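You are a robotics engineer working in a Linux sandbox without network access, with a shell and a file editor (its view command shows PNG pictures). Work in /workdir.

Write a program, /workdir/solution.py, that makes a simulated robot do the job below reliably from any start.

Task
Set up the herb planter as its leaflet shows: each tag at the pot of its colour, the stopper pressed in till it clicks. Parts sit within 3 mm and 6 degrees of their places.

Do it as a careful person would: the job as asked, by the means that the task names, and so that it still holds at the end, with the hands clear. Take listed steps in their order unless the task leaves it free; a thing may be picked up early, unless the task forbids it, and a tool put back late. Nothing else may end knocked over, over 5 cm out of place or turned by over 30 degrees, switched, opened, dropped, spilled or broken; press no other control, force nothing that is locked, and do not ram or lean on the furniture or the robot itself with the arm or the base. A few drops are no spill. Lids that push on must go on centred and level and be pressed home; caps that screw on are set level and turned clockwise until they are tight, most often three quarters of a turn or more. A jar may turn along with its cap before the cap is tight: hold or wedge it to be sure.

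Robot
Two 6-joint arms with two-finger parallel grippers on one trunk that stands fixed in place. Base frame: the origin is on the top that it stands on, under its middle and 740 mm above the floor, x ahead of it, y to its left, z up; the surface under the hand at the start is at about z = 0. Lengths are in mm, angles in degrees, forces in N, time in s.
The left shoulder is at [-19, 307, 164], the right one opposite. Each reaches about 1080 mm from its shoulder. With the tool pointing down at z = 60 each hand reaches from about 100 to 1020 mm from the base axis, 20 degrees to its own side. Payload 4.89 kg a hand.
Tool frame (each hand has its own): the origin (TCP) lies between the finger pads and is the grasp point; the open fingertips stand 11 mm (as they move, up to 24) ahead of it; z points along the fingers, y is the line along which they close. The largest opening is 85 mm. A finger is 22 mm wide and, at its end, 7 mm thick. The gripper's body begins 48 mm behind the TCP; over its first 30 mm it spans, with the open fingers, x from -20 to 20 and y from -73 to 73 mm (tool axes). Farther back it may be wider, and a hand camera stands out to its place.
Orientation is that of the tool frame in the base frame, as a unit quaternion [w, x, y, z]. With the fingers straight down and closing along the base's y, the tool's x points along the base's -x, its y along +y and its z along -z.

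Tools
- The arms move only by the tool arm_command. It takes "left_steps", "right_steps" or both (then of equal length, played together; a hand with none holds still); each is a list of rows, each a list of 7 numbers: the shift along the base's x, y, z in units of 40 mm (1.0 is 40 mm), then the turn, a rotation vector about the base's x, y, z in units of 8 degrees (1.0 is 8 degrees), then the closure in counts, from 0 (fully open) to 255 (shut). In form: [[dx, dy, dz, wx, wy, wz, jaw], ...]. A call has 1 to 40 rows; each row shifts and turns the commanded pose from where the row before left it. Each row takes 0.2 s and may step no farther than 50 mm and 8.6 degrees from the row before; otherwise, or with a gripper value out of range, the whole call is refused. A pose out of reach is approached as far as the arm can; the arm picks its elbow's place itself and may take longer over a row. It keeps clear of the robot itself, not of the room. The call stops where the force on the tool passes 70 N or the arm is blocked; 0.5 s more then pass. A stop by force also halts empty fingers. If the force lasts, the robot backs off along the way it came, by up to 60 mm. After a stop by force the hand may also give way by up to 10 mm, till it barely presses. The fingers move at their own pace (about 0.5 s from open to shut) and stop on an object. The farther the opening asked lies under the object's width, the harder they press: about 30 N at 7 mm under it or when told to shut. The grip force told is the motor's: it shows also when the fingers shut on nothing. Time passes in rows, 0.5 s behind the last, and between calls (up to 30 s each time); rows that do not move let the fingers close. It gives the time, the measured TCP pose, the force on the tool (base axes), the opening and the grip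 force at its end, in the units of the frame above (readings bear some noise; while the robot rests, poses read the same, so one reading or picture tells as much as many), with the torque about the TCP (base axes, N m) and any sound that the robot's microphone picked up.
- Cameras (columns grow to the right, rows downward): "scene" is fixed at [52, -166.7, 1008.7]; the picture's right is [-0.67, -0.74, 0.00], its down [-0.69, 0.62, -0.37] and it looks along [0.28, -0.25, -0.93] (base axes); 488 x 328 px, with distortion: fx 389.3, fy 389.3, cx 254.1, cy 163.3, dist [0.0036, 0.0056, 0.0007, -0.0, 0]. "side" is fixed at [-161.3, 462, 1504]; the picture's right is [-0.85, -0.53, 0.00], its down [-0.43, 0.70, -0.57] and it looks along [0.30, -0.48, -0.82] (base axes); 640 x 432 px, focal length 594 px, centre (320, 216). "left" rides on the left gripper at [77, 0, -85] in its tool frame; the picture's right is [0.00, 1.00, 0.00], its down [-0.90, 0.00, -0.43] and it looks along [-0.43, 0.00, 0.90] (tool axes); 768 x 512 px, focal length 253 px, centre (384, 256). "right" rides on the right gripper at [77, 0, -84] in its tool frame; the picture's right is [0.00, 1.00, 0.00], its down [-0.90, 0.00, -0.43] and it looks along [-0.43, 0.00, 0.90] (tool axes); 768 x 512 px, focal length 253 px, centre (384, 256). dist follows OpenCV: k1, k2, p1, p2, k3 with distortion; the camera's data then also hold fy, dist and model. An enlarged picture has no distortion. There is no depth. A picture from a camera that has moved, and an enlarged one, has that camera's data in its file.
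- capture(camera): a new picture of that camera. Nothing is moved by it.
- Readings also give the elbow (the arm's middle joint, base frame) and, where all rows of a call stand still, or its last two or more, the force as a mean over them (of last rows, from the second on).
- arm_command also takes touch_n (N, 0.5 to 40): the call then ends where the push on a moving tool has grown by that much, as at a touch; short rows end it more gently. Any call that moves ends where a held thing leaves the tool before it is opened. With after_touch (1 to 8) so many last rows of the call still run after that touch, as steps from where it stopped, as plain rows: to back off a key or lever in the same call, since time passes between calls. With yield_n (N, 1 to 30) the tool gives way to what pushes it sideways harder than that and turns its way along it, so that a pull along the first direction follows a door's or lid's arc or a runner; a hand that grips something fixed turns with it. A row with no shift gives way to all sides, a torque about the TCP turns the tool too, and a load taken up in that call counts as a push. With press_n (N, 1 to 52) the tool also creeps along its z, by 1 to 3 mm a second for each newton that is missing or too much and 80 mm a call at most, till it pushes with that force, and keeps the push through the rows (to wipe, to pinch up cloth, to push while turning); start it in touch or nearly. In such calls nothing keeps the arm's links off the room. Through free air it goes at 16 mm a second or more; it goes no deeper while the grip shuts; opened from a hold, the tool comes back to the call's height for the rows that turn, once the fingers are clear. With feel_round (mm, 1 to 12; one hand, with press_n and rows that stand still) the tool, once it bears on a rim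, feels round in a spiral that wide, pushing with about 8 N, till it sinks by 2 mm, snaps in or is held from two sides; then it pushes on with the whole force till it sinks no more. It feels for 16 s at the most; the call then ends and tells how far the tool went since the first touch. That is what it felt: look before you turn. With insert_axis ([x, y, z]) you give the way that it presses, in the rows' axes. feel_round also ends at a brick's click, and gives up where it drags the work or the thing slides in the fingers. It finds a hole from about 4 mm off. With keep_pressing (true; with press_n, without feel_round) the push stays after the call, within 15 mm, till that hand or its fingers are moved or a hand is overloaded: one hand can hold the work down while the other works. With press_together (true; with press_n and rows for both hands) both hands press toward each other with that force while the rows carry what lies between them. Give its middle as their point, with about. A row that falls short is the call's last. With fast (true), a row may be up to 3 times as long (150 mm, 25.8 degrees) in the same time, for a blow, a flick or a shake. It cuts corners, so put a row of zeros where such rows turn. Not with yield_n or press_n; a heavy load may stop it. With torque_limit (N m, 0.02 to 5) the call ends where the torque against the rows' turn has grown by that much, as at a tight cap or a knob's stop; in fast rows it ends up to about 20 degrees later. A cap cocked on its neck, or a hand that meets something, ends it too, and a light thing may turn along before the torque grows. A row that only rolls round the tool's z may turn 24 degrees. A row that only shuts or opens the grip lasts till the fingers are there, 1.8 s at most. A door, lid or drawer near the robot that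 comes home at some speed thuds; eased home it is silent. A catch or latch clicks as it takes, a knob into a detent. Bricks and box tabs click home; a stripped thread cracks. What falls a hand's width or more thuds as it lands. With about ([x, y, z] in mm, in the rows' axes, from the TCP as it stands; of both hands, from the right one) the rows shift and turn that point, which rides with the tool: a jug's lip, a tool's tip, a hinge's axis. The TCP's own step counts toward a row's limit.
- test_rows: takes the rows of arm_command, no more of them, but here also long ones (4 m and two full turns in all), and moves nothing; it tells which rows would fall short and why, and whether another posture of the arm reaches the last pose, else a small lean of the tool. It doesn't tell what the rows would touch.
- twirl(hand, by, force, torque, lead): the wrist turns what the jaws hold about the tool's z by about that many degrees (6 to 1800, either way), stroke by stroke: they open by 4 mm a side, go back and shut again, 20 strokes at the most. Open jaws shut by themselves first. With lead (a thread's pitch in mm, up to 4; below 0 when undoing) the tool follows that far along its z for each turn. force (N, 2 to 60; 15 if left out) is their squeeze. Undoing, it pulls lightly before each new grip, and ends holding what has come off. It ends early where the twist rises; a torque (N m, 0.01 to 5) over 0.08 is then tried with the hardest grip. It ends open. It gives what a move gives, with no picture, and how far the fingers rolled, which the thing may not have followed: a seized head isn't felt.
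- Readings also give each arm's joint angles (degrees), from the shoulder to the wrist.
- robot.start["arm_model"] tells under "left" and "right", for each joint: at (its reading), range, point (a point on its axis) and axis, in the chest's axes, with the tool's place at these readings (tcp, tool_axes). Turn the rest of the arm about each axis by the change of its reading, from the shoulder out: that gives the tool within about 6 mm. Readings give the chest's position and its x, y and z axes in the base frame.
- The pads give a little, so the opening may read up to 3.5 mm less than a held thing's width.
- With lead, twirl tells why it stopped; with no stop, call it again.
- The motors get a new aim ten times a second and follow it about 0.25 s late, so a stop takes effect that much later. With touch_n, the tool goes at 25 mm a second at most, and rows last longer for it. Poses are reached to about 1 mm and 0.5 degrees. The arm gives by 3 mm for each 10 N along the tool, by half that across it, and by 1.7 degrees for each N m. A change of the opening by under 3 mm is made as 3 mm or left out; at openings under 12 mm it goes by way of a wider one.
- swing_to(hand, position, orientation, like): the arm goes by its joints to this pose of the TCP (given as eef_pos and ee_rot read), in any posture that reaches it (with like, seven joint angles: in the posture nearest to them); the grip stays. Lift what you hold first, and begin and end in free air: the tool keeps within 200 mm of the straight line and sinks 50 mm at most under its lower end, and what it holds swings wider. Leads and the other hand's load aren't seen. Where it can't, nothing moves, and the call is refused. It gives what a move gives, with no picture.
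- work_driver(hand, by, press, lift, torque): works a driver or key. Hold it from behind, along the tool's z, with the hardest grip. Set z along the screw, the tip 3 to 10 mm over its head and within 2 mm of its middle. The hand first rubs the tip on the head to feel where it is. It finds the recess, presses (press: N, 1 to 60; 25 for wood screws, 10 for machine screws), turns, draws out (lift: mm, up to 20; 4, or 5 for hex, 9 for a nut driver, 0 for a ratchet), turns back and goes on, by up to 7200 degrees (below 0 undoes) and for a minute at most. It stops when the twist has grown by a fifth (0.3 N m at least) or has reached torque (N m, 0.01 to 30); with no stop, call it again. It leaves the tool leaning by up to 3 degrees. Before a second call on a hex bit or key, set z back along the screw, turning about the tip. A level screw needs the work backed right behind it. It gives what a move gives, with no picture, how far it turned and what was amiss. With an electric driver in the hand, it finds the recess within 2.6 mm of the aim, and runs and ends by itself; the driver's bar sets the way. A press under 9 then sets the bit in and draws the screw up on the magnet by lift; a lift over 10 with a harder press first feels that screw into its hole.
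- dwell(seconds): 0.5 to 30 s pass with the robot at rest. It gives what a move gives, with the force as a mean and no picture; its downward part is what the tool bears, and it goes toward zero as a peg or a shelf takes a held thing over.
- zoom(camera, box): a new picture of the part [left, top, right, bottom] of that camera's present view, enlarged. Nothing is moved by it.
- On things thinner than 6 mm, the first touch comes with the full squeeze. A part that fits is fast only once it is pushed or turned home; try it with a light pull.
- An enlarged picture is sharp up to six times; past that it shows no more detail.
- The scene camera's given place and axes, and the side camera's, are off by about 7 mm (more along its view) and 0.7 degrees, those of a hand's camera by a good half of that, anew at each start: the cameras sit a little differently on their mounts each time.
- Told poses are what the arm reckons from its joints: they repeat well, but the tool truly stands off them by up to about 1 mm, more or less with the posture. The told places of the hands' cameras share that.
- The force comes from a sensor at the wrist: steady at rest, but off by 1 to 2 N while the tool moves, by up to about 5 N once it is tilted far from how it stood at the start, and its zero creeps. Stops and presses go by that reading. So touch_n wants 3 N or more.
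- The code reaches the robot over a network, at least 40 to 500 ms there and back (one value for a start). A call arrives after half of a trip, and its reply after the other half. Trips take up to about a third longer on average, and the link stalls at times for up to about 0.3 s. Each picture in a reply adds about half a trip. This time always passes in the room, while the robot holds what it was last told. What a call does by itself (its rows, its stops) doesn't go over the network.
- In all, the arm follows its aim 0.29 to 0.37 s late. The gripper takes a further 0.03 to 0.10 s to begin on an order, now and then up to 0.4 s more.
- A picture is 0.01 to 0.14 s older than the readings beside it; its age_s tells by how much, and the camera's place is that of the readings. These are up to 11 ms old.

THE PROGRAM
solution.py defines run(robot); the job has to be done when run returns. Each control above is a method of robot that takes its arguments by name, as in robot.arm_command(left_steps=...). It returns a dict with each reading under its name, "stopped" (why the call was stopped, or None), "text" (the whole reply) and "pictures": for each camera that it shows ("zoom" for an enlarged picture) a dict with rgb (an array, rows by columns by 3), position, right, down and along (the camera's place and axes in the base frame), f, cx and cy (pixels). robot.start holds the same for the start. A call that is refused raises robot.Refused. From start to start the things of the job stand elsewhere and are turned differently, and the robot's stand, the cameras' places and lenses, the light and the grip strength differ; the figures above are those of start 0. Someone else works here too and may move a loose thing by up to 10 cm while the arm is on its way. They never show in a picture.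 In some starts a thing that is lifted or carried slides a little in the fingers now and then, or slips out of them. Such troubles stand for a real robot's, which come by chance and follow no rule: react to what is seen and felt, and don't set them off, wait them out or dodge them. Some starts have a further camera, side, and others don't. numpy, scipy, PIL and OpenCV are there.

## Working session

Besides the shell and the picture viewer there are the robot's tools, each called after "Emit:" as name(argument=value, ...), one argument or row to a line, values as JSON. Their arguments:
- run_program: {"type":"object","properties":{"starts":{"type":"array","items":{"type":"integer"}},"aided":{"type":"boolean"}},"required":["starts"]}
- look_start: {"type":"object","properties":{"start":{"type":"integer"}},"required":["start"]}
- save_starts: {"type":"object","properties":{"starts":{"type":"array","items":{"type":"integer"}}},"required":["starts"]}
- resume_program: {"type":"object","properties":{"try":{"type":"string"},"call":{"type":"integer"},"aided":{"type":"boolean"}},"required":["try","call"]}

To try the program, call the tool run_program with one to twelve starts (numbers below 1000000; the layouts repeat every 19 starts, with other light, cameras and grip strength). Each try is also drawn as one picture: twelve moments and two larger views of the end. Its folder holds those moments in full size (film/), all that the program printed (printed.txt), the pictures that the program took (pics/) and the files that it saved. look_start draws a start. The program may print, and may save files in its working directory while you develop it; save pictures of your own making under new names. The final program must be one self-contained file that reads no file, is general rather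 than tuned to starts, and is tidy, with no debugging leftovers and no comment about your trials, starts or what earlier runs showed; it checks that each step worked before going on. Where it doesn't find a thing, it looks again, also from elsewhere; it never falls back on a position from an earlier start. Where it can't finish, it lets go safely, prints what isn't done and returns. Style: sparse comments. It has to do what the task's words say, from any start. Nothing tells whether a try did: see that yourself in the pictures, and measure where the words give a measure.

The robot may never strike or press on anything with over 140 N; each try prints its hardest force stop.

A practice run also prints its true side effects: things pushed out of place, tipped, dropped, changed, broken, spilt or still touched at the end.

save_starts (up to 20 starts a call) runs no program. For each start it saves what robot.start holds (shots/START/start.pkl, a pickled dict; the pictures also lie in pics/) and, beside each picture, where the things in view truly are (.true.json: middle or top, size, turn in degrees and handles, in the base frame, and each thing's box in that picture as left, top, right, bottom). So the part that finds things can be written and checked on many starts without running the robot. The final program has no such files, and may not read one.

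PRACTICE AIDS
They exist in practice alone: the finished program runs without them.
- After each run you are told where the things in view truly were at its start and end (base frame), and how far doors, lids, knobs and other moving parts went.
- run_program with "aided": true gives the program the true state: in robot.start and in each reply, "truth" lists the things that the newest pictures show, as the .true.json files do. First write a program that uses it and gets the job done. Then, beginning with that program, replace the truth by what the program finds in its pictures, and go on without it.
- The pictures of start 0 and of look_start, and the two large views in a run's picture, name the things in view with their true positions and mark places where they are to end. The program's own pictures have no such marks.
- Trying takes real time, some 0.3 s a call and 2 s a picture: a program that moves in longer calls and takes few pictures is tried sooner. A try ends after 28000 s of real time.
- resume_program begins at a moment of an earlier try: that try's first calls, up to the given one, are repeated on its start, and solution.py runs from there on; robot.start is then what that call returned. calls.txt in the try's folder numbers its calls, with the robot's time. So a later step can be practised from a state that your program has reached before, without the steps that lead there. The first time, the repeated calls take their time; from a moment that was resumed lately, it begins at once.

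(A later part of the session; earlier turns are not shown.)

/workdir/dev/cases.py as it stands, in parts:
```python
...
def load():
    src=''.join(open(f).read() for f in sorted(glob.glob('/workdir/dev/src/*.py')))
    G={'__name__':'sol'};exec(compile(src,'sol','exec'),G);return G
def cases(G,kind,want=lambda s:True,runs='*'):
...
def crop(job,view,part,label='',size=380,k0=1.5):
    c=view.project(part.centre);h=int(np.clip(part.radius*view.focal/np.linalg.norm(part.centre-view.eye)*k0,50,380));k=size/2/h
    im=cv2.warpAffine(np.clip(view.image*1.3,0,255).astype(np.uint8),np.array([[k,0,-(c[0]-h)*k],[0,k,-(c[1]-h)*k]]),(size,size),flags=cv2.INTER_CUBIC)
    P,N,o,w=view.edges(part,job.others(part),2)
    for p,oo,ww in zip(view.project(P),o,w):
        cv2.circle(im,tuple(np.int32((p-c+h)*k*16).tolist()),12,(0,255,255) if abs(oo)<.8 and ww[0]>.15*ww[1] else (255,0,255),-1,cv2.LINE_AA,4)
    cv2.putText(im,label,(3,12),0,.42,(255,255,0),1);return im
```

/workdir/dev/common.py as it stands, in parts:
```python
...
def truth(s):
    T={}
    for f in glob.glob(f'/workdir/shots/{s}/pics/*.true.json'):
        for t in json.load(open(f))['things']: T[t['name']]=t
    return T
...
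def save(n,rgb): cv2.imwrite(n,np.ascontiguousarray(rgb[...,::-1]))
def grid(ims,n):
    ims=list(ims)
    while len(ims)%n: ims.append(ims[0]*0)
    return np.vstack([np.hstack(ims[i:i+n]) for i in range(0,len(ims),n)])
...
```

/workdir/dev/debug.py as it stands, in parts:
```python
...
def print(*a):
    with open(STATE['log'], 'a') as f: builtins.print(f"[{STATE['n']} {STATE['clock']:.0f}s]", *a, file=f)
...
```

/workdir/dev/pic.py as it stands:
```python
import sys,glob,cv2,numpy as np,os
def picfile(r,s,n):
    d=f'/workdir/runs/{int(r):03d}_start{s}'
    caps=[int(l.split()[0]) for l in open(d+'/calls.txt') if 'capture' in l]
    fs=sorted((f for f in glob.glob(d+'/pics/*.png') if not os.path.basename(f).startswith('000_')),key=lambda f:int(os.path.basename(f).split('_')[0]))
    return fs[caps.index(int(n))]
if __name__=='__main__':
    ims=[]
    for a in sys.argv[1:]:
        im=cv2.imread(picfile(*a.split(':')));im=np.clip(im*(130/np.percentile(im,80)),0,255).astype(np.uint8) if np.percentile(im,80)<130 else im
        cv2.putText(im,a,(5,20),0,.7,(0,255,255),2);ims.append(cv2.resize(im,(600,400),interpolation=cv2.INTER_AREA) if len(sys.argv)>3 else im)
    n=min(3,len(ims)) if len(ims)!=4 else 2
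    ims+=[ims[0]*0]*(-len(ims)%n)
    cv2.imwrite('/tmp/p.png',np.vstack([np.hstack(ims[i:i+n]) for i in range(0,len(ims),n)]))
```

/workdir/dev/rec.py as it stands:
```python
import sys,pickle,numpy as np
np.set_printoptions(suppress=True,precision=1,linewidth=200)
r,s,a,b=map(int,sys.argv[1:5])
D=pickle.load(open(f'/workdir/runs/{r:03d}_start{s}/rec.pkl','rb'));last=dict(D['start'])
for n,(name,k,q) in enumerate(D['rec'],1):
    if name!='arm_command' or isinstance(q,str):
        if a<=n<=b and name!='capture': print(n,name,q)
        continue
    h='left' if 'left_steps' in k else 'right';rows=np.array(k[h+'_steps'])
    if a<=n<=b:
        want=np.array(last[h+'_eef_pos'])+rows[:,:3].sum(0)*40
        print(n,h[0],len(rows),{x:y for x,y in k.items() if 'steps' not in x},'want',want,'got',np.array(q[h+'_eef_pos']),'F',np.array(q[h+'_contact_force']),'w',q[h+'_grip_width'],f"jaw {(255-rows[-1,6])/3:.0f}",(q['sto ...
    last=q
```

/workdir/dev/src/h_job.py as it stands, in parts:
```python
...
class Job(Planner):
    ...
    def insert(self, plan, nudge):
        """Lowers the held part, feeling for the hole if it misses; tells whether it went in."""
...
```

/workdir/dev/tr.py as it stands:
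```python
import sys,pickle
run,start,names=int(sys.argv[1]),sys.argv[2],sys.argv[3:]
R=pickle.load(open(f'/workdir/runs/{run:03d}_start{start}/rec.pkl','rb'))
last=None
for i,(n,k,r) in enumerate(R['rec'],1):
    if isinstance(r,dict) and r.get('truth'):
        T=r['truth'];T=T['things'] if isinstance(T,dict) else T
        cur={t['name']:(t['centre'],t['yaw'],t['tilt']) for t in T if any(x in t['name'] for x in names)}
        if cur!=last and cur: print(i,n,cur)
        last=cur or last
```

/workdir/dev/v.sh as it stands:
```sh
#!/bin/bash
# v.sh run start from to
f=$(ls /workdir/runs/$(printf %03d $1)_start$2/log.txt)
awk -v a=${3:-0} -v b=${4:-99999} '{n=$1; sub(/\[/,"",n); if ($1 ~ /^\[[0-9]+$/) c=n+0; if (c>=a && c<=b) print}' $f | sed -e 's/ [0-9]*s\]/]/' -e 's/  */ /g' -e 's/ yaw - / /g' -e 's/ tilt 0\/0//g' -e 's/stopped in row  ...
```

```bash
cd /workdir; dev/v.sh 19 45 34 95 | grep -v "refresh deck 0.9" | cut -c1-170; dev/v.sh 19 45 245 | grep -v "refresh deck 0.9" | cut -c1-170; python dev/tr.py 19 45 stopper | tail -22
```

```text
[34] check deck [0.98] [-0. 0.8 -0.1 -0. -0.1 -0. ] | err [0.1 -1.2 -0.8] yaw -0.2 | err [-0.7 -1.3 0.2] yaw -0.2
[34] PLAN stopper right cost 2.2 lean -40 w24 hand [0. -6.6 39.9] to deck [412.7 -367.2 68.7]
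[37] refresh stopper 0.30 [503.3 -601.5 12. ] | err [-0.7 0.5 0. ] tilt 0/90
[37] rival stopper 0.40 [504.4 -602.9 12. ] | err [0.4 -0.9 -0. ] tilt 0/90 0.7 0.96
[40] refresh stopper 0.35 [503.2 -601.5 12. ] | err [-0.8 0.5 0. ] tilt 0/90
[40] rival stopper 0.32 [504.1 -602.7 12. ] | err [0.1 -0.7 -0. ] tilt 0/90 0.68 0.97
[41] closed stopper 23.5
[44] held stopper [0.28] [-0.1 0.9 -0.1 -0.6 -0. -0. ] | err [0. -3.2 -0.2] tilt 1/86 
[46] held stopper [0.45] [0. 0.2 0. -0.1 0. -0. ] | err [-0.5 -3. 0.2] tilt 0/90 
[48] lowered stopper 10.4 [-3.6 -1.3 -0.1]
[49] felt stopper 8.8
[51] pushed stopper 8.2 False [-9.6 -0.2 35. ]
[55] held stopper [0.41] [-0. -0. -0. -0. -0. -0.] | err [-0.3 -2.5 1.3] tilt 1/90 
[57] held stopper [0.32] [0.1 0.3 -7.7 -0.1 0. -0. ] | err [-0.6 -2.8 -6.1] tilt 1/89 
[59] lowered stopper 3.1 [-3.5 -2.4 0.1]
[61] pushed stopper 2.6 False [-7.6 -3.5 36.2]
[69] pressed stopper 8.0 [-4. 2.4 43.6]
[75] check stopper [0.5] [-0.1 -0.3 0.1 0.1 0. -0. ] | err [0.6 -1.8 -7. ] tilt 0/80 | err [-0.3 -0.9 -0.9] yaw 0.1
[75] PLAN gauge tube right cost 1.3 lean -30 w22 hand [0. -9. 72.6] to deck [453.8 -366. 37.9]
[78] refresh gauge tube 0.83 [180.6 -481. 31. ] | err [-0.4 -1. 0. ]
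[81] refresh gauge tube 0.78 [180.7 -481. 31.1] | err [-0.3 -1. 0.1]
[82] closed gauge tube 22.1
[85] held gauge tube [0.55] [0.1 -1.6 -0.1 -0.4 0.1 -0. ] | err [-0.8 -0.6 -0.7] tilt 1/1 
[87] held gauge tube [0.69] [0.1 -0. -0. -0.1 0.1 0. ] | err [-1.6 -1.4 0. ] tilt 0/1 
[89] lowered gauge tube 0.0 [0.8 -0.4 1.4]
[92] check gauge tube [0.66] [0. -0. 0. -0. 0. 0.] | err [-0.8 -1.7 -0.2] | err [-0.4 -1.8 -1. ] yaw 0.3
[92] PLAN float right cost 0.8 lean -10 w14 hand [0. -2.9 86.3] to deck [454.2 -366.7 43.8]
[95] refresh float 0.72 [457. -550.6 41. ] | err [-0. -0.6 0. ]
[246] refresh chive tag 0.64 [385.7 -592.7 27. ] | err [-0.3 -0.7 -0. ] yaw 1.0
[247] closed chive tag 4.8
[250] held chive tag [0.69] [0.1 -0.2 0. 0.1 0.1 0.1] | err [-0.4 0.7 -0.8] yaw 0.3 
[250] refresh deck 0.75 [432.7 -261.4 69. ] | err [-0.3 -1.4 -1. ] yaw 0.3
[252] held chive tag [0.4] [0. -0.1 0. 0. 0. -0.1] | err [-0.2 0.7 -0.6] yaw 0.3 
[252] refresh deck 0.88 [432.6 -261.4 69. ] | err [-0.4 -1.4 -1. ] yaw 0.3
[254] lowered chive tag 18.2 [-0.4 -0.9 1.7]
[255] >> it sank and bears again, or is held from two sides []
[255] felt chive tag 0.8
[258] check chive tag [0.73] [0. 0.4 -0. -0. 0.1 -0.1] | err [-1. -1.5 -0.6] yaw -0.1 | err [-0.4 -1.5 -1. ] yaw -0.1
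[262] check stopper [0.44] [-0. 0. -0.1 0. -0. 0. ] | err [-0. -2.1 -7.3] tilt 0/80 | err [-0. -1.2 -0.9] yaw 0.0
[266] check stopper [0.45] [-0. 0.1 0.1 0. -0. 0. ] | err [0.2 -1.9 -7.3] tilt 0/80 | err [0. -0.9 -1. ] yaw 0.0
[266] check gauge tube [0.8] [0. 0. -0. -0.1 0. 0. ] | err [-0.9 -0.9 -0.2] | err [0. -0.9 -0.8] yaw 0.0
[266] check float [0.6] [0. -0. 0. -0.2 0.2 0. ] | err [-0.8 -0.9 0. ] | err [0.1 -0.8 -0.7] yaw 0.0
[266] check basil pot [0.93] [-0.2 -0.1 0.4 0.2 -0.4 -0. ] | err [-0.3 -1.3 0.4] tilt 1/0 | err [0. -0.8 -0.5] yaw 0.0
[266] check chive pot [0.95] [0.5 0.5 0.1 0. 0. -0. ] | err [-0.5 -1.4 0.3] | err [0.1 -0.9 -0.4] yaw 0.0
[266] check thyme pot [0.87] [0. -0.2 0. -0. 0.1 -0. ] | err [-1.1 -0.9 0.4] | err [0.1 -0.8 -0.4] yaw 0.0
[266] check thyme tag [0.75] [0.1 0.1 -0.2 -0.2 0.1 -0.1] | err [0.3 -0.9 0.1] yaw -0.1 | err [0.1 -0.8 -0.3] yaw 0.0
[266] check basil tag [0.82] [0.1 -0.2 -0.4 -0.2 0. 0.3] | err [-0. -1.8 -0.3] yaw 0.3 | err [0.1 -0.8 -0.3] yaw -0.0
[266] check chive tag [0.79] [0.1 0.1 -0.3 -0.4 0.1 -0.3] | err [-0.7 -0.9 -0.1] yaw -0.3 | err [0.1 -0.8 -0.2] yaw 0.0
[267] The planter is set up.
[267] cpu 93
43 arm_command {'filler stopper': ([412.0, -364.0, 112.0], 39.0, 86)}
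45 arm_command {'filler stopper': ([414.0, -365.0, 96.0], 49.0, 89)}
46 capture {'filler stopper': ([414.0, -365.0, 96.0], 50.0, 90)}
47 arm_command {'filler stopper': ([414.0, -364.0, 91.0], 51.0, 90)}
48 arm_command {'filler stopper': ([414.0, -364.0, 90.0], 51.0, 90)}
49 arm_command {'filler stopper': ([410.0, -362.0, 88.0], 51.0, 90)}
50 arm_command {'filler stopper': ([410.0, -363.0, 87.0], 52.0, 90)}
52 arm_command {'filler stopper': ([411.0, -363.0, 103.0], 51.0, 90)}
53 arm_command {'filler stopper': ([411.0, -362.0, 114.0], 52.0, 90)}
54 arm_command {'filler stopper': ([413.0, -365.0, 110.0], 50.0, 90)}
56 arm_command {'filler stopper': ([413.0, -363.0, 95.0], 49.0, 89)}
58 arm_command {'filler stopper': ([414.0, -364.0, 99.0], 50.0, 90)}
59 arm_command {'filler stopper': ([415.0, -364.0, 90.0], 50.0, 90)}
60 arm_command {'filler stopper': ([416.0, -364.0, 89.0], 49.0, 90)}
61 arm_command {'filler stopper': ([416.0, -364.0, 89.0], 48.0, 89)}
62 arm_command {'filler stopper': ([413.0, -365.0, 88.0], 25.0, 77)}
68 arm_command {'filler stopper': ([413.0, -365.0, 88.0], 26.0, 77)}
69 arm_command {'filler stopper': ([413.0, -365.0, 88.0], 29.0, 83)}
70 arm_command {'filler stopper': ([412.0, -364.0, 88.0], 27.0, 80)}
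89 arm_command {'filler stopper': ([413.0, -364.0, 88.0], 28.0, 80)}
175 arm_command {'filler stopper': ([413.0, -365.0, 88.0], 28.0, 80)}
255 arm_command {'filler stopper': ([412.0, -365.0, 88.0], 28.0, 80)}
```

```bash
cd /workdir && dev/v.sh 19 55 34 105 | cut -c1-170;  python dev/tr.py 19 55 stopper | tail -22; dev/v.sh 19 56 34 | cut -c1-170 | uniq
```

```text
[34] check deck [0.91] [0.1 -0.1 0.3 -0.1 -0. 0.1] | err [1.1 0.3 -0.6] yaw 0.0 | err [0.3 1.4 0.1] yaw -0.1
[34] PLAN stopper right cost 2.2 lean -50 w24 hand [0. -10.5 38.4] to deck [363.2 -214.7 68.6]
[37] refresh stopper 0.41 [440.7 -443.4 12. ] | err [1.7 1.6 -0. ] tilt 0/90
[37] rival stopper 0.35 [440.7 -443.3 12. ] | err [1.7 1.7 -0. ] tilt 0/90 0.75 0.96
[40] refresh stopper 0.42 [440.8 -443.5 12. ] | err [1.8 1.5 -0. ] tilt 0/90
[40] rival stopper 0.30 [577. -481. 12.2] | err [138. -36. 0.2] tilt 90/90 0.7 0.97
[41] closed stopper 18.4
[41] Fitting the stopper: the fingers did not close on the stopper
[46] identify stopper 0.36 [437.6 -444.9 12. ] | err [0.6 2.1 -0. ] tilt 0/90
[46] PLAN stopper left cost 2.6 lean -20 w24 hand [0. -5.3 37. ] to deck [363.2 -214.7 68.6]
[53] calibrated deck left [1. 2.2 -0.2 0.3 -0. 0.2]
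[56] refresh stopper 0.43 [438.2 -447.9 12. ] | err [1.2 -0.9 0. ] tilt 0/90
[56] rival stopper 0.38 [438.1 -447.9 12. ] | err [1.1 -0.9 0. ] tilt 0/90 0.7 0.96
[59] refresh stopper 0.48 [438.3 -447.9 12. ] | err [1.3 -0.9 -0. ] tilt 0/90
[59] rival stopper 0.30 [415. -330.8 12.2] | err [-22. 116.2 0.2] tilt 90/90 0.58 0.97
[60] closed stopper 26.4
[61] >> the held thing left the tool []
[61] Fitting the stopper: what the hand held has slipped out
[65] identify stopper 0.41 [438.8 -447.5 12. ] | err [-0.2 1.5 -0. ] tilt 0/90
[65] PLAN stopper left cost 1.9 lean 20 w24 hand [0. 6.6 37.6] to deck [363.2 -214.7 68.5]
[68] refresh stopper 0.46 [439.4 -446.6 12. ] | err [0.4 2.4 -0. ] tilt 0/90
[68] rival stopper 0.50 [439.3 -447.2 12.2] | err [0.3 1.8 0.2] tilt 90/90 0.84 0.97
[71] refresh stopper 0.51 [439.4 -446.5 11.9] | err [0.4 2.5 -0.1] tilt 0/90
[71] rival stopper 0.50 [439. -447.2 12.2] | err [0. 1.8 0.2] tilt 90/90 0.81 0.97
[72] closed stopper 12.4
[72] Fitting the stopper: the fingers did not close on the stopper
[77] identify stopper 0.36 [446.3 -449.1 12.2] | err [2.3 0.9 0.2] tilt 90/90
[77] PLAN stopper left cost 5.3 lean -80 w24 hand [0. -20.8 20.2] to None [200. -208.6 12.2]
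[80] refresh stopper 0.55 [446.4 -449.1 12.3] | err [2.4 0.9 0.3] tilt 90/90
[80] rival stopper 0.43 [444.7 -447.9 12. ] | err [0.7 2.1 -0. ] tilt 0/90 0.87 0.96
[83] refresh stopper 0.51 [446.3 -449.2 12.3] | err [2.3 0.8 0.3] tilt 90/90
[83] rival stopper 0.35 [442.7 -444.5 12. ] | err [-1.3 5.5 0. ] tilt 0/90 0.84 0.98
[84] closed stopper 25.2
[87] held stopper [0.47] [0.7 3.7 -2.4 0. 0. -0. ] | err [1.3 -4.3 -3.8] tilt 90/90 
[89] held stopper [0.55] [0. -0.1 -0.1 -0. 0. 0. ] | err [1.3 -4.9 -3.9] tilt 90/89 
[91] lowered stopper -3.5 [0.3 1.6 0. ]
[94] PLAN stopper left cost 2.4 lean -60 w24 hand [0. -17.5 32.4] to deck [363.2 -214.7 68.5]
[97] refresh stopper 0.56 [201.9 -197.9 12.2] | err [2.9 -4.9 0.2] tilt 90/90
[97] rival stopper 0.36 [199.4 -191. 12. ] | err [0.4 2. 0. ] tilt 0/90 0.76 0.96
[100] refresh stopper 0.73 [201.8 -197.2 12.2] | err [2.8 -4.2 0.2] tilt 90/90
[102] closed stopper 22.0
[105] held stopper [0.5] [0. -0.2 -0.1 0. -0. -0. ] | err [-0.6 0.3 -5.4] tilt 1/180 
[105] refresh deck 0.96 [381.9 -109.1 69. ] | err [-0.1 -0.1 -1. ] yaw 0.1
84 arm_command {'filler stopper': ([444.0, -449.0, 12.0], -96.0, 90)}
85 arm_command {'filler stopper': ([444.0, -449.0, 33.0], -96.0, 90)}
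86 arm_command {'filler stopper': ([199.0, -195.0, 44.0], -156.0, 90)}
88 arm_command {'filler stopper': ([199.0, -193.0, 32.0], -158.0, 89)}
89 capture {'filler stopper': ([199.0, -192.0, 32.0], -158.0, 89)}
90 arm_command {'filler stopper': ([199.0, -192.0, 28.0], -158.0, 89)}
91 arm_command {'filler stopper': ([198.0, -193.0, 12.0], -158.0, 89)}
92 arm_command {'filler stopper': ([199.0, -193.0, 12.0], -156.0, 90)}
102 arm_command {'filler stopper': ([199.0, -192.0, 12.0], -156.0, 90)}
103 arm_command {'filler stopper': ([200.0, -193.0, 33.0], -156.0, 90)}
104 arm_command {'filler stopper': ([364.0, -215.0, 117.0], 154.0, 179)}
105 capture {'filler stopper': ([364.0, -215.0, 117.0], 154.0, 180)}
106 arm_command {'filler stopper': ([362.0, -215.0, 102.0], 154.0, 180)}
108 arm_command {'filler stopper': ([363.0, -216.0, 98.0], 154.0, 179)}
109 arm_command {'filler stopper': ([363.0, -216.0, 90.0], 154.0, 180)}
110 arm_command {'filler stopper': ([363.0, -216.0, 90.0], 155.0, 180)}
119 arm_command {'filler stopper': ([363.0, -217.0, 90.0], 155.0, 180)}
120 arm_command {'filler stopper': ([364.0, -218.0, 90.0], 155.0, 180)}
129 arm_command {'filler stopper': ([364.0, -219.0, 90.0], 155.0, 179)}
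130 arm_command {'filler stopper': ([365.0, -220.0, 90.0], 155.0, 180)}
139 arm_command {'filler stopper': ([366.0, -221.0, 89.0], 155.0, 178)}
140 arm_command {'filler stopper': ([366.0, -221.0, 90.0], 155.0, 180)}
[34] held deck [0.8] [0.3 -0.8 -1.2 2. -0.2 0.1] | err [-0.1 -0.3 -0.1] yaw 0.3 tilt 2/1 
[34] refresh tank 0.76 [432.8 -261. 34.5] | err [-0.2 -1. 0.5] yaw 0.2
[36] held deck [0.89] [0.2 0.1 0. 0.1 0.1 -0. ] | err [-1. -0.6 -0.1] yaw 0.2 
[38] lowered deck 6.3 [-1. -0.6 -1.2]
[41] held deck [0.84] [0.2 0.1 -0.1 0.1 -0.3 -0. ] | err [-0.6 -0.6 -0.1] yaw 0.1 
[41] refresh tank 0.72 [432.8 -261.1 34.3] | err [-0.2 -1.1 0.3] yaw 0.2
[43] held deck [0.9] [-0. 0. 0.1 -0.1 0. -0. ] | err [-0.8 -0.2 0. ] yaw 0.1 
[45] lowered deck 5.4 [0. -0.2 -0.4]
[48] held deck [0.82] [0.1 0.1 0.1 0.1 -0.6 -0.1] | err [-0.2 -0.5 0.2] yaw 0.3 tilt 1/1 
[48] refresh tank 0.75 [432.7 -261. 34.4] | err [-0.3 -1. 0.4] yaw 0.3
[50] held deck [0.89] [0.1 -0.2 -0.2 -0.1 -0. -0.1] | err [-0.3 -0.2 -0.8] yaw 0.3 
[52] lowered deck 4.4 [0.4 1. -1.2]
[55] check deck [0.95] [-0.4 0.7 -0.1 0.1 -0. -0.1] | err [-0.6 0.3 -0.7] yaw 0.1 | err [-0.3 -1. 0.4] yaw 0.3
[55] PLAN stopper right cost 2.1 lean -40 w24 hand [0. -6.6 39.9] to deck [413.7 -366.7 68.9]
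[59] refresh stopper 0.31 [350.4 -627.7 12. ] | err [0.4 -1.7 -1. ] tilt 0/90
[59] rival stopper 0.34 [366.5 -566.9 26. ] | err [16.5 59.1 13. ] tilt 0/90 0.53 0.96
[62] refresh stopper 0.22 [350.4 -627.6 12. ] | err [0.4 -1.6 -1. ] tilt 0/90
[62] rival stopper 0.31 [306.4 -609.7 12. ] | err [-43.6 16.3 -1. ] tilt 0/90 0.52 0.97
[62] refresh holder 0.59 [328.3 -518.6 11.4] | err [0.3 0.4 -0.6] yaw 0.3
[62] blocked stopper False 0.3
[63] Fitting the stopper: no hand gets at the stopper
[63] Giving up: the stopper could not be fitted
[64] Not fitted: stopper, gauge tube, float, basil pot, chive pot, thyme pot, thyme tag, basil tag, chive tag
[64] cpu 98
```

```bash
cd /workdir && python - <<'E'
import sys; sys.path.insert(0,'dev')
from common import *
for s in sorted(map(int,os.listdir('shots'))):
    T=truth(s)
    print(s,s%19,[(n,t['centre'],t['yaw'],t['tilt']) for n,t in T.items() if t.get('tilt',0)>5 and any(k in n for k in ('pot','tag','gauge','stopper','planter'))], [k for k in ('filler stopper','gauge tube') if k not in T])
E
cat > /tmp/t3.py <<'E'
import sys; sys.path.insert(0,'/workdir/dev')
from cases import *
G=load();ims=[]
for s,job,part,(view,) in cases(G,'track',lambda s:s['id'] in sys.argv[1:]):
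    ims.append(crop(job,view,part,s['id'],240,k0=1.1))
save('/tmp/p.png',grid(ims,len(ims)))
E
OMP_NUM_THREADS=1 python /tmp/t3.py 19:45:37 19:45:40 19:55:37 19:55:56 19:55:80 19:56:59
```

```text
0 0 [] []
1 1 [] []
2 2 [] []
3 3 [] []
4 4 [] []
5 5 [] []
6 6 [] []
7 7 [('filler stopper', [504.0, -602.0, 12.0], 80.0, 90)] []
8 8 [] []
9 9 [] []
10 10 [] []
11 11 [] []
12 12 [] []
13 13 [] []
14 14 [] []
15 15 [] []
16 16 [] []
17 17 [('filler stopper', [439.0, -445.0, 12.0], -77.0, 90)] []
18 18 [('filler stopper', [350.0, -626.0, 13.0], 2.0, 90)] []
```

View /tmp/p.png

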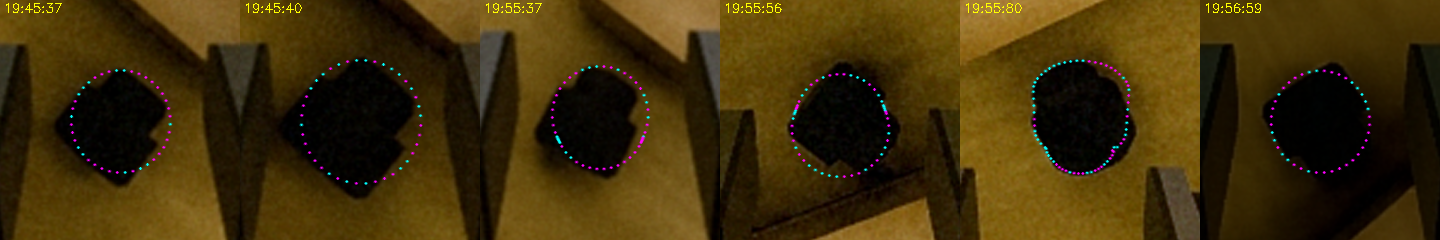

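```bash
cd /workdir && dev/v.sh 19 56 18 34 | cut -c1-170; python dev/tr.py 19 56 "planter deck" | sed -n '2,30p' | cut -c1-100; python dev/rec.py 19 56 36 53 | cut -c1-120
```

```text
[24] calibrated deck left [1.3 4.7 3.6 0.2 -0. -0. ]
[27] refresh deck 0.97 [195.7 -203.4 8.4] | err [-1.3 -0.4 -0.6] yaw 0.4
[30] refresh deck 0.91 [195.8 -203.3 8.3] | err [-1.2 -0.3 -0.7] yaw 0.4
[31] closed deck 20.7
[34] held deck [0.8] [0.3 -0.8 -1.2 2. -0.2 0.1] | err [-0.1 -0.3 -0.1] yaw 0.3 tilt 2/1 
[34] refresh tank 0.76 [432.8 -261. 34.5] | err [-0.2 -1. 0.5] yaw 0.2
31 arm_command {'planter deck': ([197.0, -204.0, 9.0], 121.0, 0)}
32 arm_command {'planter deck': ([197.0, -204.0, 27.0], 121.0, 0)}
33 arm_command {'planter deck': ([522.0, -261.0, 197.0], -90.0, 1)}
35 arm_command {'planter deck': ([434.0, -260.0, 84.0], -90.0, 0)}
37 arm_command {'planter deck': ([434.0, -260.0, 79.0], -90.0, 0)}
38 arm_command {'planter deck': ([434.0, -261.0, 76.0], -90.0, 0)}
39 arm_command {'planter deck': ([433.0, -261.0, 105.0], -90.0, 0)}
40 arm_command {'planter deck': ([523.0, -260.0, 195.0], -90.0, 0)}
42 arm_command {'planter deck': ([434.0, -261.0, 83.0], -90.0, 0)}
44 arm_command {'planter deck': ([434.0, -261.0, 80.0], -90.0, 0)}
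45 arm_command {'planter deck': ([434.0, -261.0, 75.0], -90.0, 1)}
46 arm_command {'planter deck': ([433.0, -261.0, 106.0], -90.0, 0)}
47 arm_command {'planter deck': ([522.0, -261.0, 195.0], -90.0, 1)}
49 arm_command {'planter deck': ([434.0, -261.0, 84.0], -90.0, 0)}
51 arm_command {'planter deck': ([434.0, -261.0, 80.0], -90.0, 0)}
52 arm_command {'planter deck': ([434.0, -261.0, 74.0], -90.0, 0)}
53 arm_command {'planter deck': ([434.0, -261.0, 70.0], -90.0, 0)}
37 l 2 {} want [ 443.9 -265.5  106.7] got [ 444.1 -265.1  106.5] F [-0.8 -0.9 -0.7] w 20.7 jaw 7  
38 l 6 {'touch_n': 5} want [ 444.1 -265.1   90.7] got [ 444.  -265.7  103.1] F [-1.  -0.6 -1.2] w 20.7 jaw 7 stopped in 
39 l 4 {} want [ 444.  -265.7  132.1] got [ 443.9 -265.7  132.2] F [-0.3  0.  -1.8] w 20.7 jaw 7  
40 l 9 {} want [ 533.8 -265.4  222.4] got [ 533.4 -265.1  222.2] F [-1.  -1.  -1.1] w 20.7 jaw 7  
42 l 10 {} want [ 443.8 -265.6  110.6] got [ 444.1 -265.7  110.2] F [-0.6 -0.2 -0.5] w 20.7 jaw 7  
44 l 2 {} want [ 443.7 -265.6  106.6] got [ 444.1 -265.7  106.7] F [ 0.4 -0.2 -1.1] w 20.7 jaw 7  
45 l 6 {'touch_n': 5} want [ 444.1 -265.7   90.5] got [ 443.9 -265.7  102. ] F [ 0.  -0.2 -0.4] w 20.7 jaw 7 stopped in 
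46 l 5 {} want [ 443.9 -265.7  132.3] got [ 443.9 -265.6  132.4] F [-0.2 -0.6 -0.9] w 20.7 jaw 7  
47 l 9 {} want [ 533.6 -265.6  222.2] got [ 532.7 -265.9  222.3] F [-0.2 -0.7 -1.1] w 20.7 jaw 7  
49 l 10 {} want [ 443.5 -265.8  110.4] got [ 444.7 -265.8  110.5] F [-0.5 -0.7 -0.7] w 20.7 jaw 7  
51 l 2 {} want [ 445.1 -265.7  106.7] got [ 444.5 -265.9  106.9] F [-0.1  0.1 -0.4] w 20.7 jaw 7  
52 l 6 {'touch_n': 5} want [ 444.5 -265.9   90.7] got [ 444.3 -265.5  101.1] F [ 0.4  1.  -1.2] w 20.7 jaw 7 stopped in 
53 l 3 {} want [ 444.3 -265.5  101.1] got [ 444.3 -265.5  101. ] F [0.6 0.  0.1] w 49.1 jaw 49  
```

```bash
cd /workdir && cat > dev/odd.sh <<'E'
#!/bin/bash
# only the unusual lines
/workdir/dev/v.sh $1 $2 ${3:-18} ${4:-9999} | awk '
/ refresh /{ if ($0 !~ /refresh [a-z ]* 0\.[5-9]/ && $0 !~ /refresh [a-z ]* 1\.0/) print; next}
/ held /{ if ($0 !~ /\[0\.[5-9][0-9]*\] \[-?[01]\.[0-9]* -?[01]\.[0-9]* -?[01]\./) print; next}
/ check /{ if ($0 !~ /\[0\.[6-9][0-9]*\] \[-?[01]\.[0-9]* -?[01]\.[0-9]* -?[01]\./) print; next}
/ closed /{next}
/ lowered /{ if ($0 !~ /[a-z] -?[012]\.[0-9] \[/) print; next}
/it sank and bears/{next}
/ PLAN /{ if ($0 ~ /cost [3-9]|cost [0-9][0-9]|to None|to holder/) print; next}
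{print}' | cut -c1-165
E
chmod +x dev/odd.sh; for s in 45 46 42 43; do echo == $s; dev/odd.sh 19 $s $([ $s = 45 ] && echo 96 245); done
```

```text
== 45
[104] held float [0.46] [-0.1 -0.1 0. -0. 0. 0. ] | err [-0.3 -0.1 0.1] tilt 0/1 
[184] blocked basil tag True 5.9
[191] blocked basil tag True 3.0
[192] PLAN basil tag right cost 3.5 lean 10 w40 hand [0. 3.5 56.9] to deck [399.4 -160.6 59.3]
[198] blocked basil tag True 3.2
[199] PLAN basil tag right cost 3.7 lean -30 w40 hand [0. -9.4 55.7] to deck [399.4 -160.6 59.3]
[205] blocked basil tag True 3.0
[206] Fitting the basil tag: the fingers did not get around the basil tag
[208] identify basil tag 0.41 [395.3 -539.4 27. ] | err [-0.7 -0.4 -0. ] yaw 2.2
[208] PLAN basil tag right cost 3.6 lean -10 w40 hand [0. -2.9 54. ] to deck [399.4 -160.6 59.3]
[214] blocked basil tag True 5.7
[215] PLAN basil tag right cost 4.8 lean 30 w40 hand [0. 9.4 55.7] to deck [399.4 -160.6 59.3]
[221] blocked basil tag True 3.5
[222] PLAN basil tag right cost 4.1 lean -40 w5 hand [31.6 -0. 47.3] to deck [399.4 -160.6 59.3]
[240] PLAN chive tag right cost 3.0 lean -30 w5 hand [23.5 -0. 54.2] to deck [399.3 -230.1 59.4]
== 46
[44] held stopper [0.7] [-0. 0.3 -4.1 -0.1 -0. 0. ] | err [0.1 -0. -4.2] 
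[46] held stopper [0.7] [-0. -0.3 2.4 0.2 -0. -0. ] | err [-0.7 0.1 -1.4] tilt 0/1 
[49] >> None ['heard: snap']
[50] pushed stopper -2.2 True [-9.3 0.4 36.7]
[77] blocked float True 20.1
[84] blocked float True 19.8
[160] calibrated deck left [0.6 2.2 2.8 -0.1 -0.2 -0.2]
[177] PLAN basil tag right cost 4.4 lean -50 w5 hand [34.1 -0. 44.4] to deck [400.3 -59.7 59.4]
[184] rival basil tag 0.40 [311.3 -460.1 27. ] | err [0.3 -0.1 -0. ] yaw -0.5 0.69 0.94
[192] lowered basil tag 18.8 [0. 3.2 -2.4]
[193] >> it sank and bears again, or is held from two sides []
[193] felt basil tag 1.3
[196] PLAN chive tag left cost 3.5 lean -40 w5 hand [23.5 -0. 50.2] to holder [308. -403.9 4.9]
[237] The planter is set up.
[237] cpu 80
== 42
[18] identify chive tag 0.32 [338.5 -525.9 27. ] | err [-0.5 0.1 -0. ] yaw -0.4
[18] SURVEY walls [array([0. , -843.8]), array([891.5, 0. ])] rel -432.5614271359492 307.7806116878651 mount [4.3 1.4 3.1 -0. -0.4 -0.2]
[18] tank [383.7 -211.2 34.3] | err [0.7 -1.2 0.3] yaw -0.1
[18] leaflet [563.4 -269.2 132.5] | err [-1.6 3.8 -0.5] yaw 1.1
[18] holder [368.9 -470.8 11.4] | err [-0.1 -0.8 -0.6] yaw 0.3
[18] deck [131.5 -175.9 8.3] | err [0.5 -0.9 -0.7] yaw -0.5
[18] stopper [326. -601.9 12. ] | err [-0. -0.9 0. ]
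[18] gauge tube [296. -333.8 31. ] | err [0. -0.8 0. ]
[18] float [398.4 -470.5 41. ] | err [-0.6 -0.5 0. ]
[18] basil pot [350.6 105.4 45.9] | err [1.6 -0.6 -0.1]
[18] chive pot [504. 26. 56.9] | err [2. -1. -0.1]
[18] thyme pot [226.5 58.4 44. ] | err [1.5 0.4 0. ]
[18] thyme tag [335.9 -417. 27. ] | err [-0.1 -1. 0. ] yaw 0.4
[18] basil tag [336.8 -471.9 27. ] | err [-0.2 -0.9 0. ] yaw 0.6
[18] chive tag [338.5 -525.9 27. ] | err [-0.5 0.1 -0. ] yaw -0.4
[28] rival tank 0.45 [384.6 -212.5 34.4] | err [1.6 -2.5 0.4] yaw -0.1 0.85 0.97
[32] lowered deck 5.5 [-3.2 0.2 -2.5]
[35] rival tank 0.50 [384.4 -212.9 34.5] | err [1.4 -2.9 0.5] yaw -0.1 0.83 0.97
[37] held deck [0.86] [0.1 1.2 -2.7 3.7 0. -0.1] | err [-0.3 -0.9 -0.3] yaw -0.1 tilt 4/4 
[39] lowered deck 6.5 [-0.9 -0.2 -1.9]
[46] lowered deck 6.9 [-0.8 0.8 1.5]
[56] check deck [0.98] [0.4 -1.5 2.9 0. -1.5 -0. ] | err [0.4 -0.2 -0.3] yaw -0.2 tilt 1/1 | err [1.9 -3. 0.8] yaw -0.1
[60] check deck [0.95] [0.3 -1.4 3.1 -0.1 -1.5 0. ] | err [0.5 -0.1 -0.2] yaw -0.1 tilt 1/1 | err [1.9 -3. 0.8] yaw -0.1
[77] check deck [0.92] [0.6 -0. 2.5 -0.1 -1.5 0.1] | err [0. -0.4 -0.4] yaw -0.1 tilt 1/1 | err [1. -3. 1.1] yaw -0.2
[77] PLAN stopper right cost 3.0 lean -50 w24 hand [0. -10.5 38.4] to deck [363.7 -319.6 69.6]
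[87] refresh deck 0.43 [385.3 -214.2 70.1] | err [1.3 -1.2 -2.9] yaw 0.5 tilt 0/1
[87] rival deck 0.10 [408.8 -329.2 69.5] | err [24.8 -116.2 -3.5] yaw 70.5 tilt 0/1 0.75 0.01
[89] refresh deck 0.42 [385.3 -214.3 70.2] | err [1.3 -1.3 -2.8] yaw 0.6 tilt 0/1
[89] rival deck 0.12 [406.9 -322.8 69.5] | err [22.9 -109.8 -3.5] yaw 69.9 tilt 0/1 0.71 0.01
[91] lowered stopper 14.2 [-1.7 -0.1 3.2]
[92] >> it sank and bears again, or is held from two sides []
[92] felt stopper 8.1
[94] pushed stopper 6.7 False [-6.1 1.5 33.9]
[103] >> None ['heard: snap']
[104] pushed stopper -3.5 True [-8.5 -3.9 35.9]
[118] held gauge tube [0.39] [-0.1 -0. 0. 0.2 -0. -0. ] | err [0.5 -0.2 0.3] 
[122] lowered gauge tube 39.7 [0.3 -0.2 0.8]
[123] >> it sank and bears again, or is held from two sides []
[123] felt gauge tube -0.4
[200] rival thyme tag 0.18 [336.2 -416.6 27. ] | err [0.2 -0.6 -0. ] yaw 0.8 0.35 0.93
[228] PLAN chive tag right cost 3.3 lean 10 w40 hand [0. 7.9 53.1] to deck [348.1 -178.9 59.4]
[231] refresh chive tag 0.48 [338.5 -525.9 27. ] | err [-0.5 -0.9 0. ] yaw -3.4
[231] rival chive tag 0.25 [338.6 -525.8 27. ] | err [-0.4 -0.8 -0. ] yaw -0.6 0.52 0.97
[234] rival chive tag 0.22 [338.3 -525. 27. ] | err [-0.7 0. 0. ] yaw -0.6 0.4 0.94
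[240] held chive tag [0.49] [-0.6 -2. -0.7 -0.9 0. -0.1] | err [1.2 -0.7 -0.2] yaw -0.5 tilt 1/0 
[249] check float [0.58] [0. 0. 0.2 -0. 0.3 -0. ] | err [-0. -0.3 0.3] | err [-0.2 -1. -0.4] yaw -0.4
[250] The planter is set up.
[250] cpu 70
== 43
[27] rival tank 0.54 [431.9 -160. 34.3] | err [-1.1 -0. 0.3] yaw 0.2 0.91 0.98
[34] PLAN stopper left cost 3.7 lean 30 w24 hand [0. 3.5 36.6] to deck [412.4 -265.9 68.8]
[41] calibrated deck left [-2.4 0.9 -4.7 -0.4 -0.1 -0. ]
[51] held stopper [0.39] [0.1 -3.2 -1.2 1.6 0. -0. ] | err [0.8 0.8 -1.2] tilt 2/1 
[55] lowered stopper 6.2 [-0.7 0.2 -0.1]
[56] >> None ['heard: snap']
[57] pushed stopper -1.7 True [-3. 12.8 34.8]
[163] lowered thyme tag 16.8 [0.4 0.6 -0.6]
[164] >> it sank and bears again, or is held from two sides []
[164] felt thyme tag 0.6
[170] rival basil tag 0.16 [322.9 -421.4 27. ] | err [0.9 -0.4 -0. ] yaw 0.8 0.28 0.97
[173] blocked basil tag True 5.4
[182] blocked basil tag True 5.1
[183] PLAN basil tag right cost 3.5 lean -50 w5 hand [34.1 -0. 44.4] to deck [399.8 -59.5 59.7]
[189] rival basil tag 0.37 [322.4 -419.8 26.9] | err [0.4 1.2 -0.1] yaw -0.1 0.69 0.94
[200] PLAN chive tag left cost 3.1 lean -30 w5 hand [23.5 -0. 54.2] to deck [399.6 -128.1 59.5]
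[212] held chive tag [0.76] [-0. -0.2 -4. 0. -0. 0.1] | err [-0.4 0.2 -4.2] yaw -0.2 
[216] lowered chive tag -3.5 [-0.9 0.1 1.7]
[223] check float [0.48] [0. 0. -0. -0.1 -0. 0. ] | err [-1. -0.5 -0.3] | err [-0.4 -0.4 -0.8] yaw -0.4
[227] check float [0.52] [-0. 0. -0. -0.3 -0.1 0. ] | err [-1.2 -0.7 -0.4] | err [-0.5 -0.6 -0.9] yaw -0.5
[228] The planter is set up.
[228] cpu 83
```

```bash
cd /workdir && python dev/pic.py 19:45:184 19:43:173 19:46:77 19:42:28; python dev/rec.py 19 45 181 185;python dev/rec.py 19 43 170 174; python dev/rec.py 19 46 73 78; dev/v.sh 19 46 70 92 | cut -c1-140;  dev/v.sh 19 43 167 184 | cut -c1-140
```

```text
182 r 3 {} want [ 392.5 -539.2   80. ] got [ 393.2 -539.1   80.2] F [ 0.5  0.2 -1. ] w 44.9 jaw 45  
183 r 8 {'touch_n': 6} want [ 393.2 -539.1   59. ] got [ 393.1 -538.9   64.9] F [1.  0.2 1. ] w 44.9 jaw 45 stopped in row 8 (right hand): the force on the to 
185 r 5 {} want [ 393.1 -538.9   95.9] got [ 392.8 -538.6   95.2] F [-0.3 -0.4 -1.5] w 44.9 jaw 45  
171 l 3 {} want [ 322.9 -421.4   79. ] got [ 322.8 -420.6   78.9] F [0.4 0.5 0.4] w 44.9 jaw 45  
172 l 7 {'touch_n': 6} want [ 322.8 -420.6   59.1] got [ 323.3 -422.    64.5] F [0.2 0.6 1.1] w 44.9 jaw 45 stopped in row 7 (left hand): the force on the too 
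174 l 4 {} want [ 323.3 -422.    94.3] got [ 322.9 -421.1   94.4] F [ 0.3  0.3 -0.2] w 44.9 jaw 45  
73 r 16 {} want [ 375.5 -455.2  120. ] got [ 375.9 -455.4  119.3] F [-0.8  0.8 -0.5] w 25.5 jaw 26  
75 r 2 {} want [ 375.4 -455.1  110. ] got [ 375.3 -455.1  110.3] F [-0.9  0.5 -0.8] w 25.5 jaw 26  
76 r 7 {'touch_n': 6} want [ 375.3 -455.1   91.3] got [ 379.9 -451.6  111.4] F [-0.7  0.7 -0.9] w 25.5 jaw 26 stopped in row 7 (right hand): the arm was blocked 
78 r 4 {} want [ 379.9 -451.6  140.1] got [ 379.7 -451.4  140.2] F [-0.6  0.7 -1.3] w 25.5 jaw 26  
[71] check gauge tube [0.74] [0. 0. -0. -0.4 0.1 0. ] | err [0.1 -0.3 -0.1] | err [0.4 -0.2 -0.8] yaw -0.3
[71] PLAN float right cost 1.6 lean -10 w14 hand [0. -2.9 86.3] to deck [453.9 -266.3 43.9]
[74] refresh float 0.69 [372.7 -456.1 41. ] | err [-0.3 -0.1 -0. ]
[77] refresh float 0.66 [372.7 -456. 41. ] | err [-0.3 0. -0. ]
[77] blocked float True 20.1
[78] PLAN float right cost 1.6 lean 10 w14 hand [0. 2.9 86.3] to deck [453.9 -266.3 43.9]
[81] refresh float 0.69 [373.4 -455.5 41. ] | err [0.4 0.5 -0. ]
[84] refresh float 0.79 [373.4 -455.4 41. ] | err [0.4 0.6 0. ]
[84] blocked float True 19.8
[85] PLAN float right cost 1.8 lean -50 w14 hand [0. -11.2 82.5] to deck [453.9 -266.3 43.9]
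[88] refresh float 0.60 [373.3 -455.6 41. ] | err [0.3 0.4 0. ]
[91] refresh float 0.72 [373.3 -455.6 41. ] | err [0.3 0.4 0. ]
[92] closed float 13.5
[167] check thyme tag [0.63] [-0.1 0. -0.1 0.2 -0.1 -0. ] | err [-0.3 -1.4 -0.4] yaw -0.5 | err [-1. -0.8 -0.8] yaw -0.4
[167] PLAN basil tag left cost 1.4 lean -0 w40 hand [0. 0. 54.1] to deck [399.8 -59.5 59.7]
[170] refresh basil tag 0.54 [322.9 -421.4 27. ] | err [0.9 -0.4 -0. ] yaw 0.8
[170] rival basil tag 0.16 [322.9 -421.4 27. ] | err [0.9 -0.4 -0. ] yaw 0.8 0.28 0.97
[173] refresh basil tag 0.64 [322.9 -421.5 26.9] | err [0.9 -0.5 -0.1] yaw 0.8
[173] blocked basil tag True 5.4
[174] PLAN basil tag right cost 2.7 lean -40 w40 hand [0. -14.7 47.4] to deck [399.8 -59.5 59.7]
[179] refresh basil tag 0.78 [323. -421.4 26.9] | err [1. -0.4 -0.1] yaw 0.8
[182] refresh basil tag 0.68 [322.6 -421.5 27. ] | err [0.6 -0.5 -0. ] yaw 0.8
[182] blocked basil tag True 5.1
[183] PLAN basil tag right cost 3.5 lean -50 w5 hand [34.1 -0. 44.4] to deck [399.8 -59.5 59.7]
```

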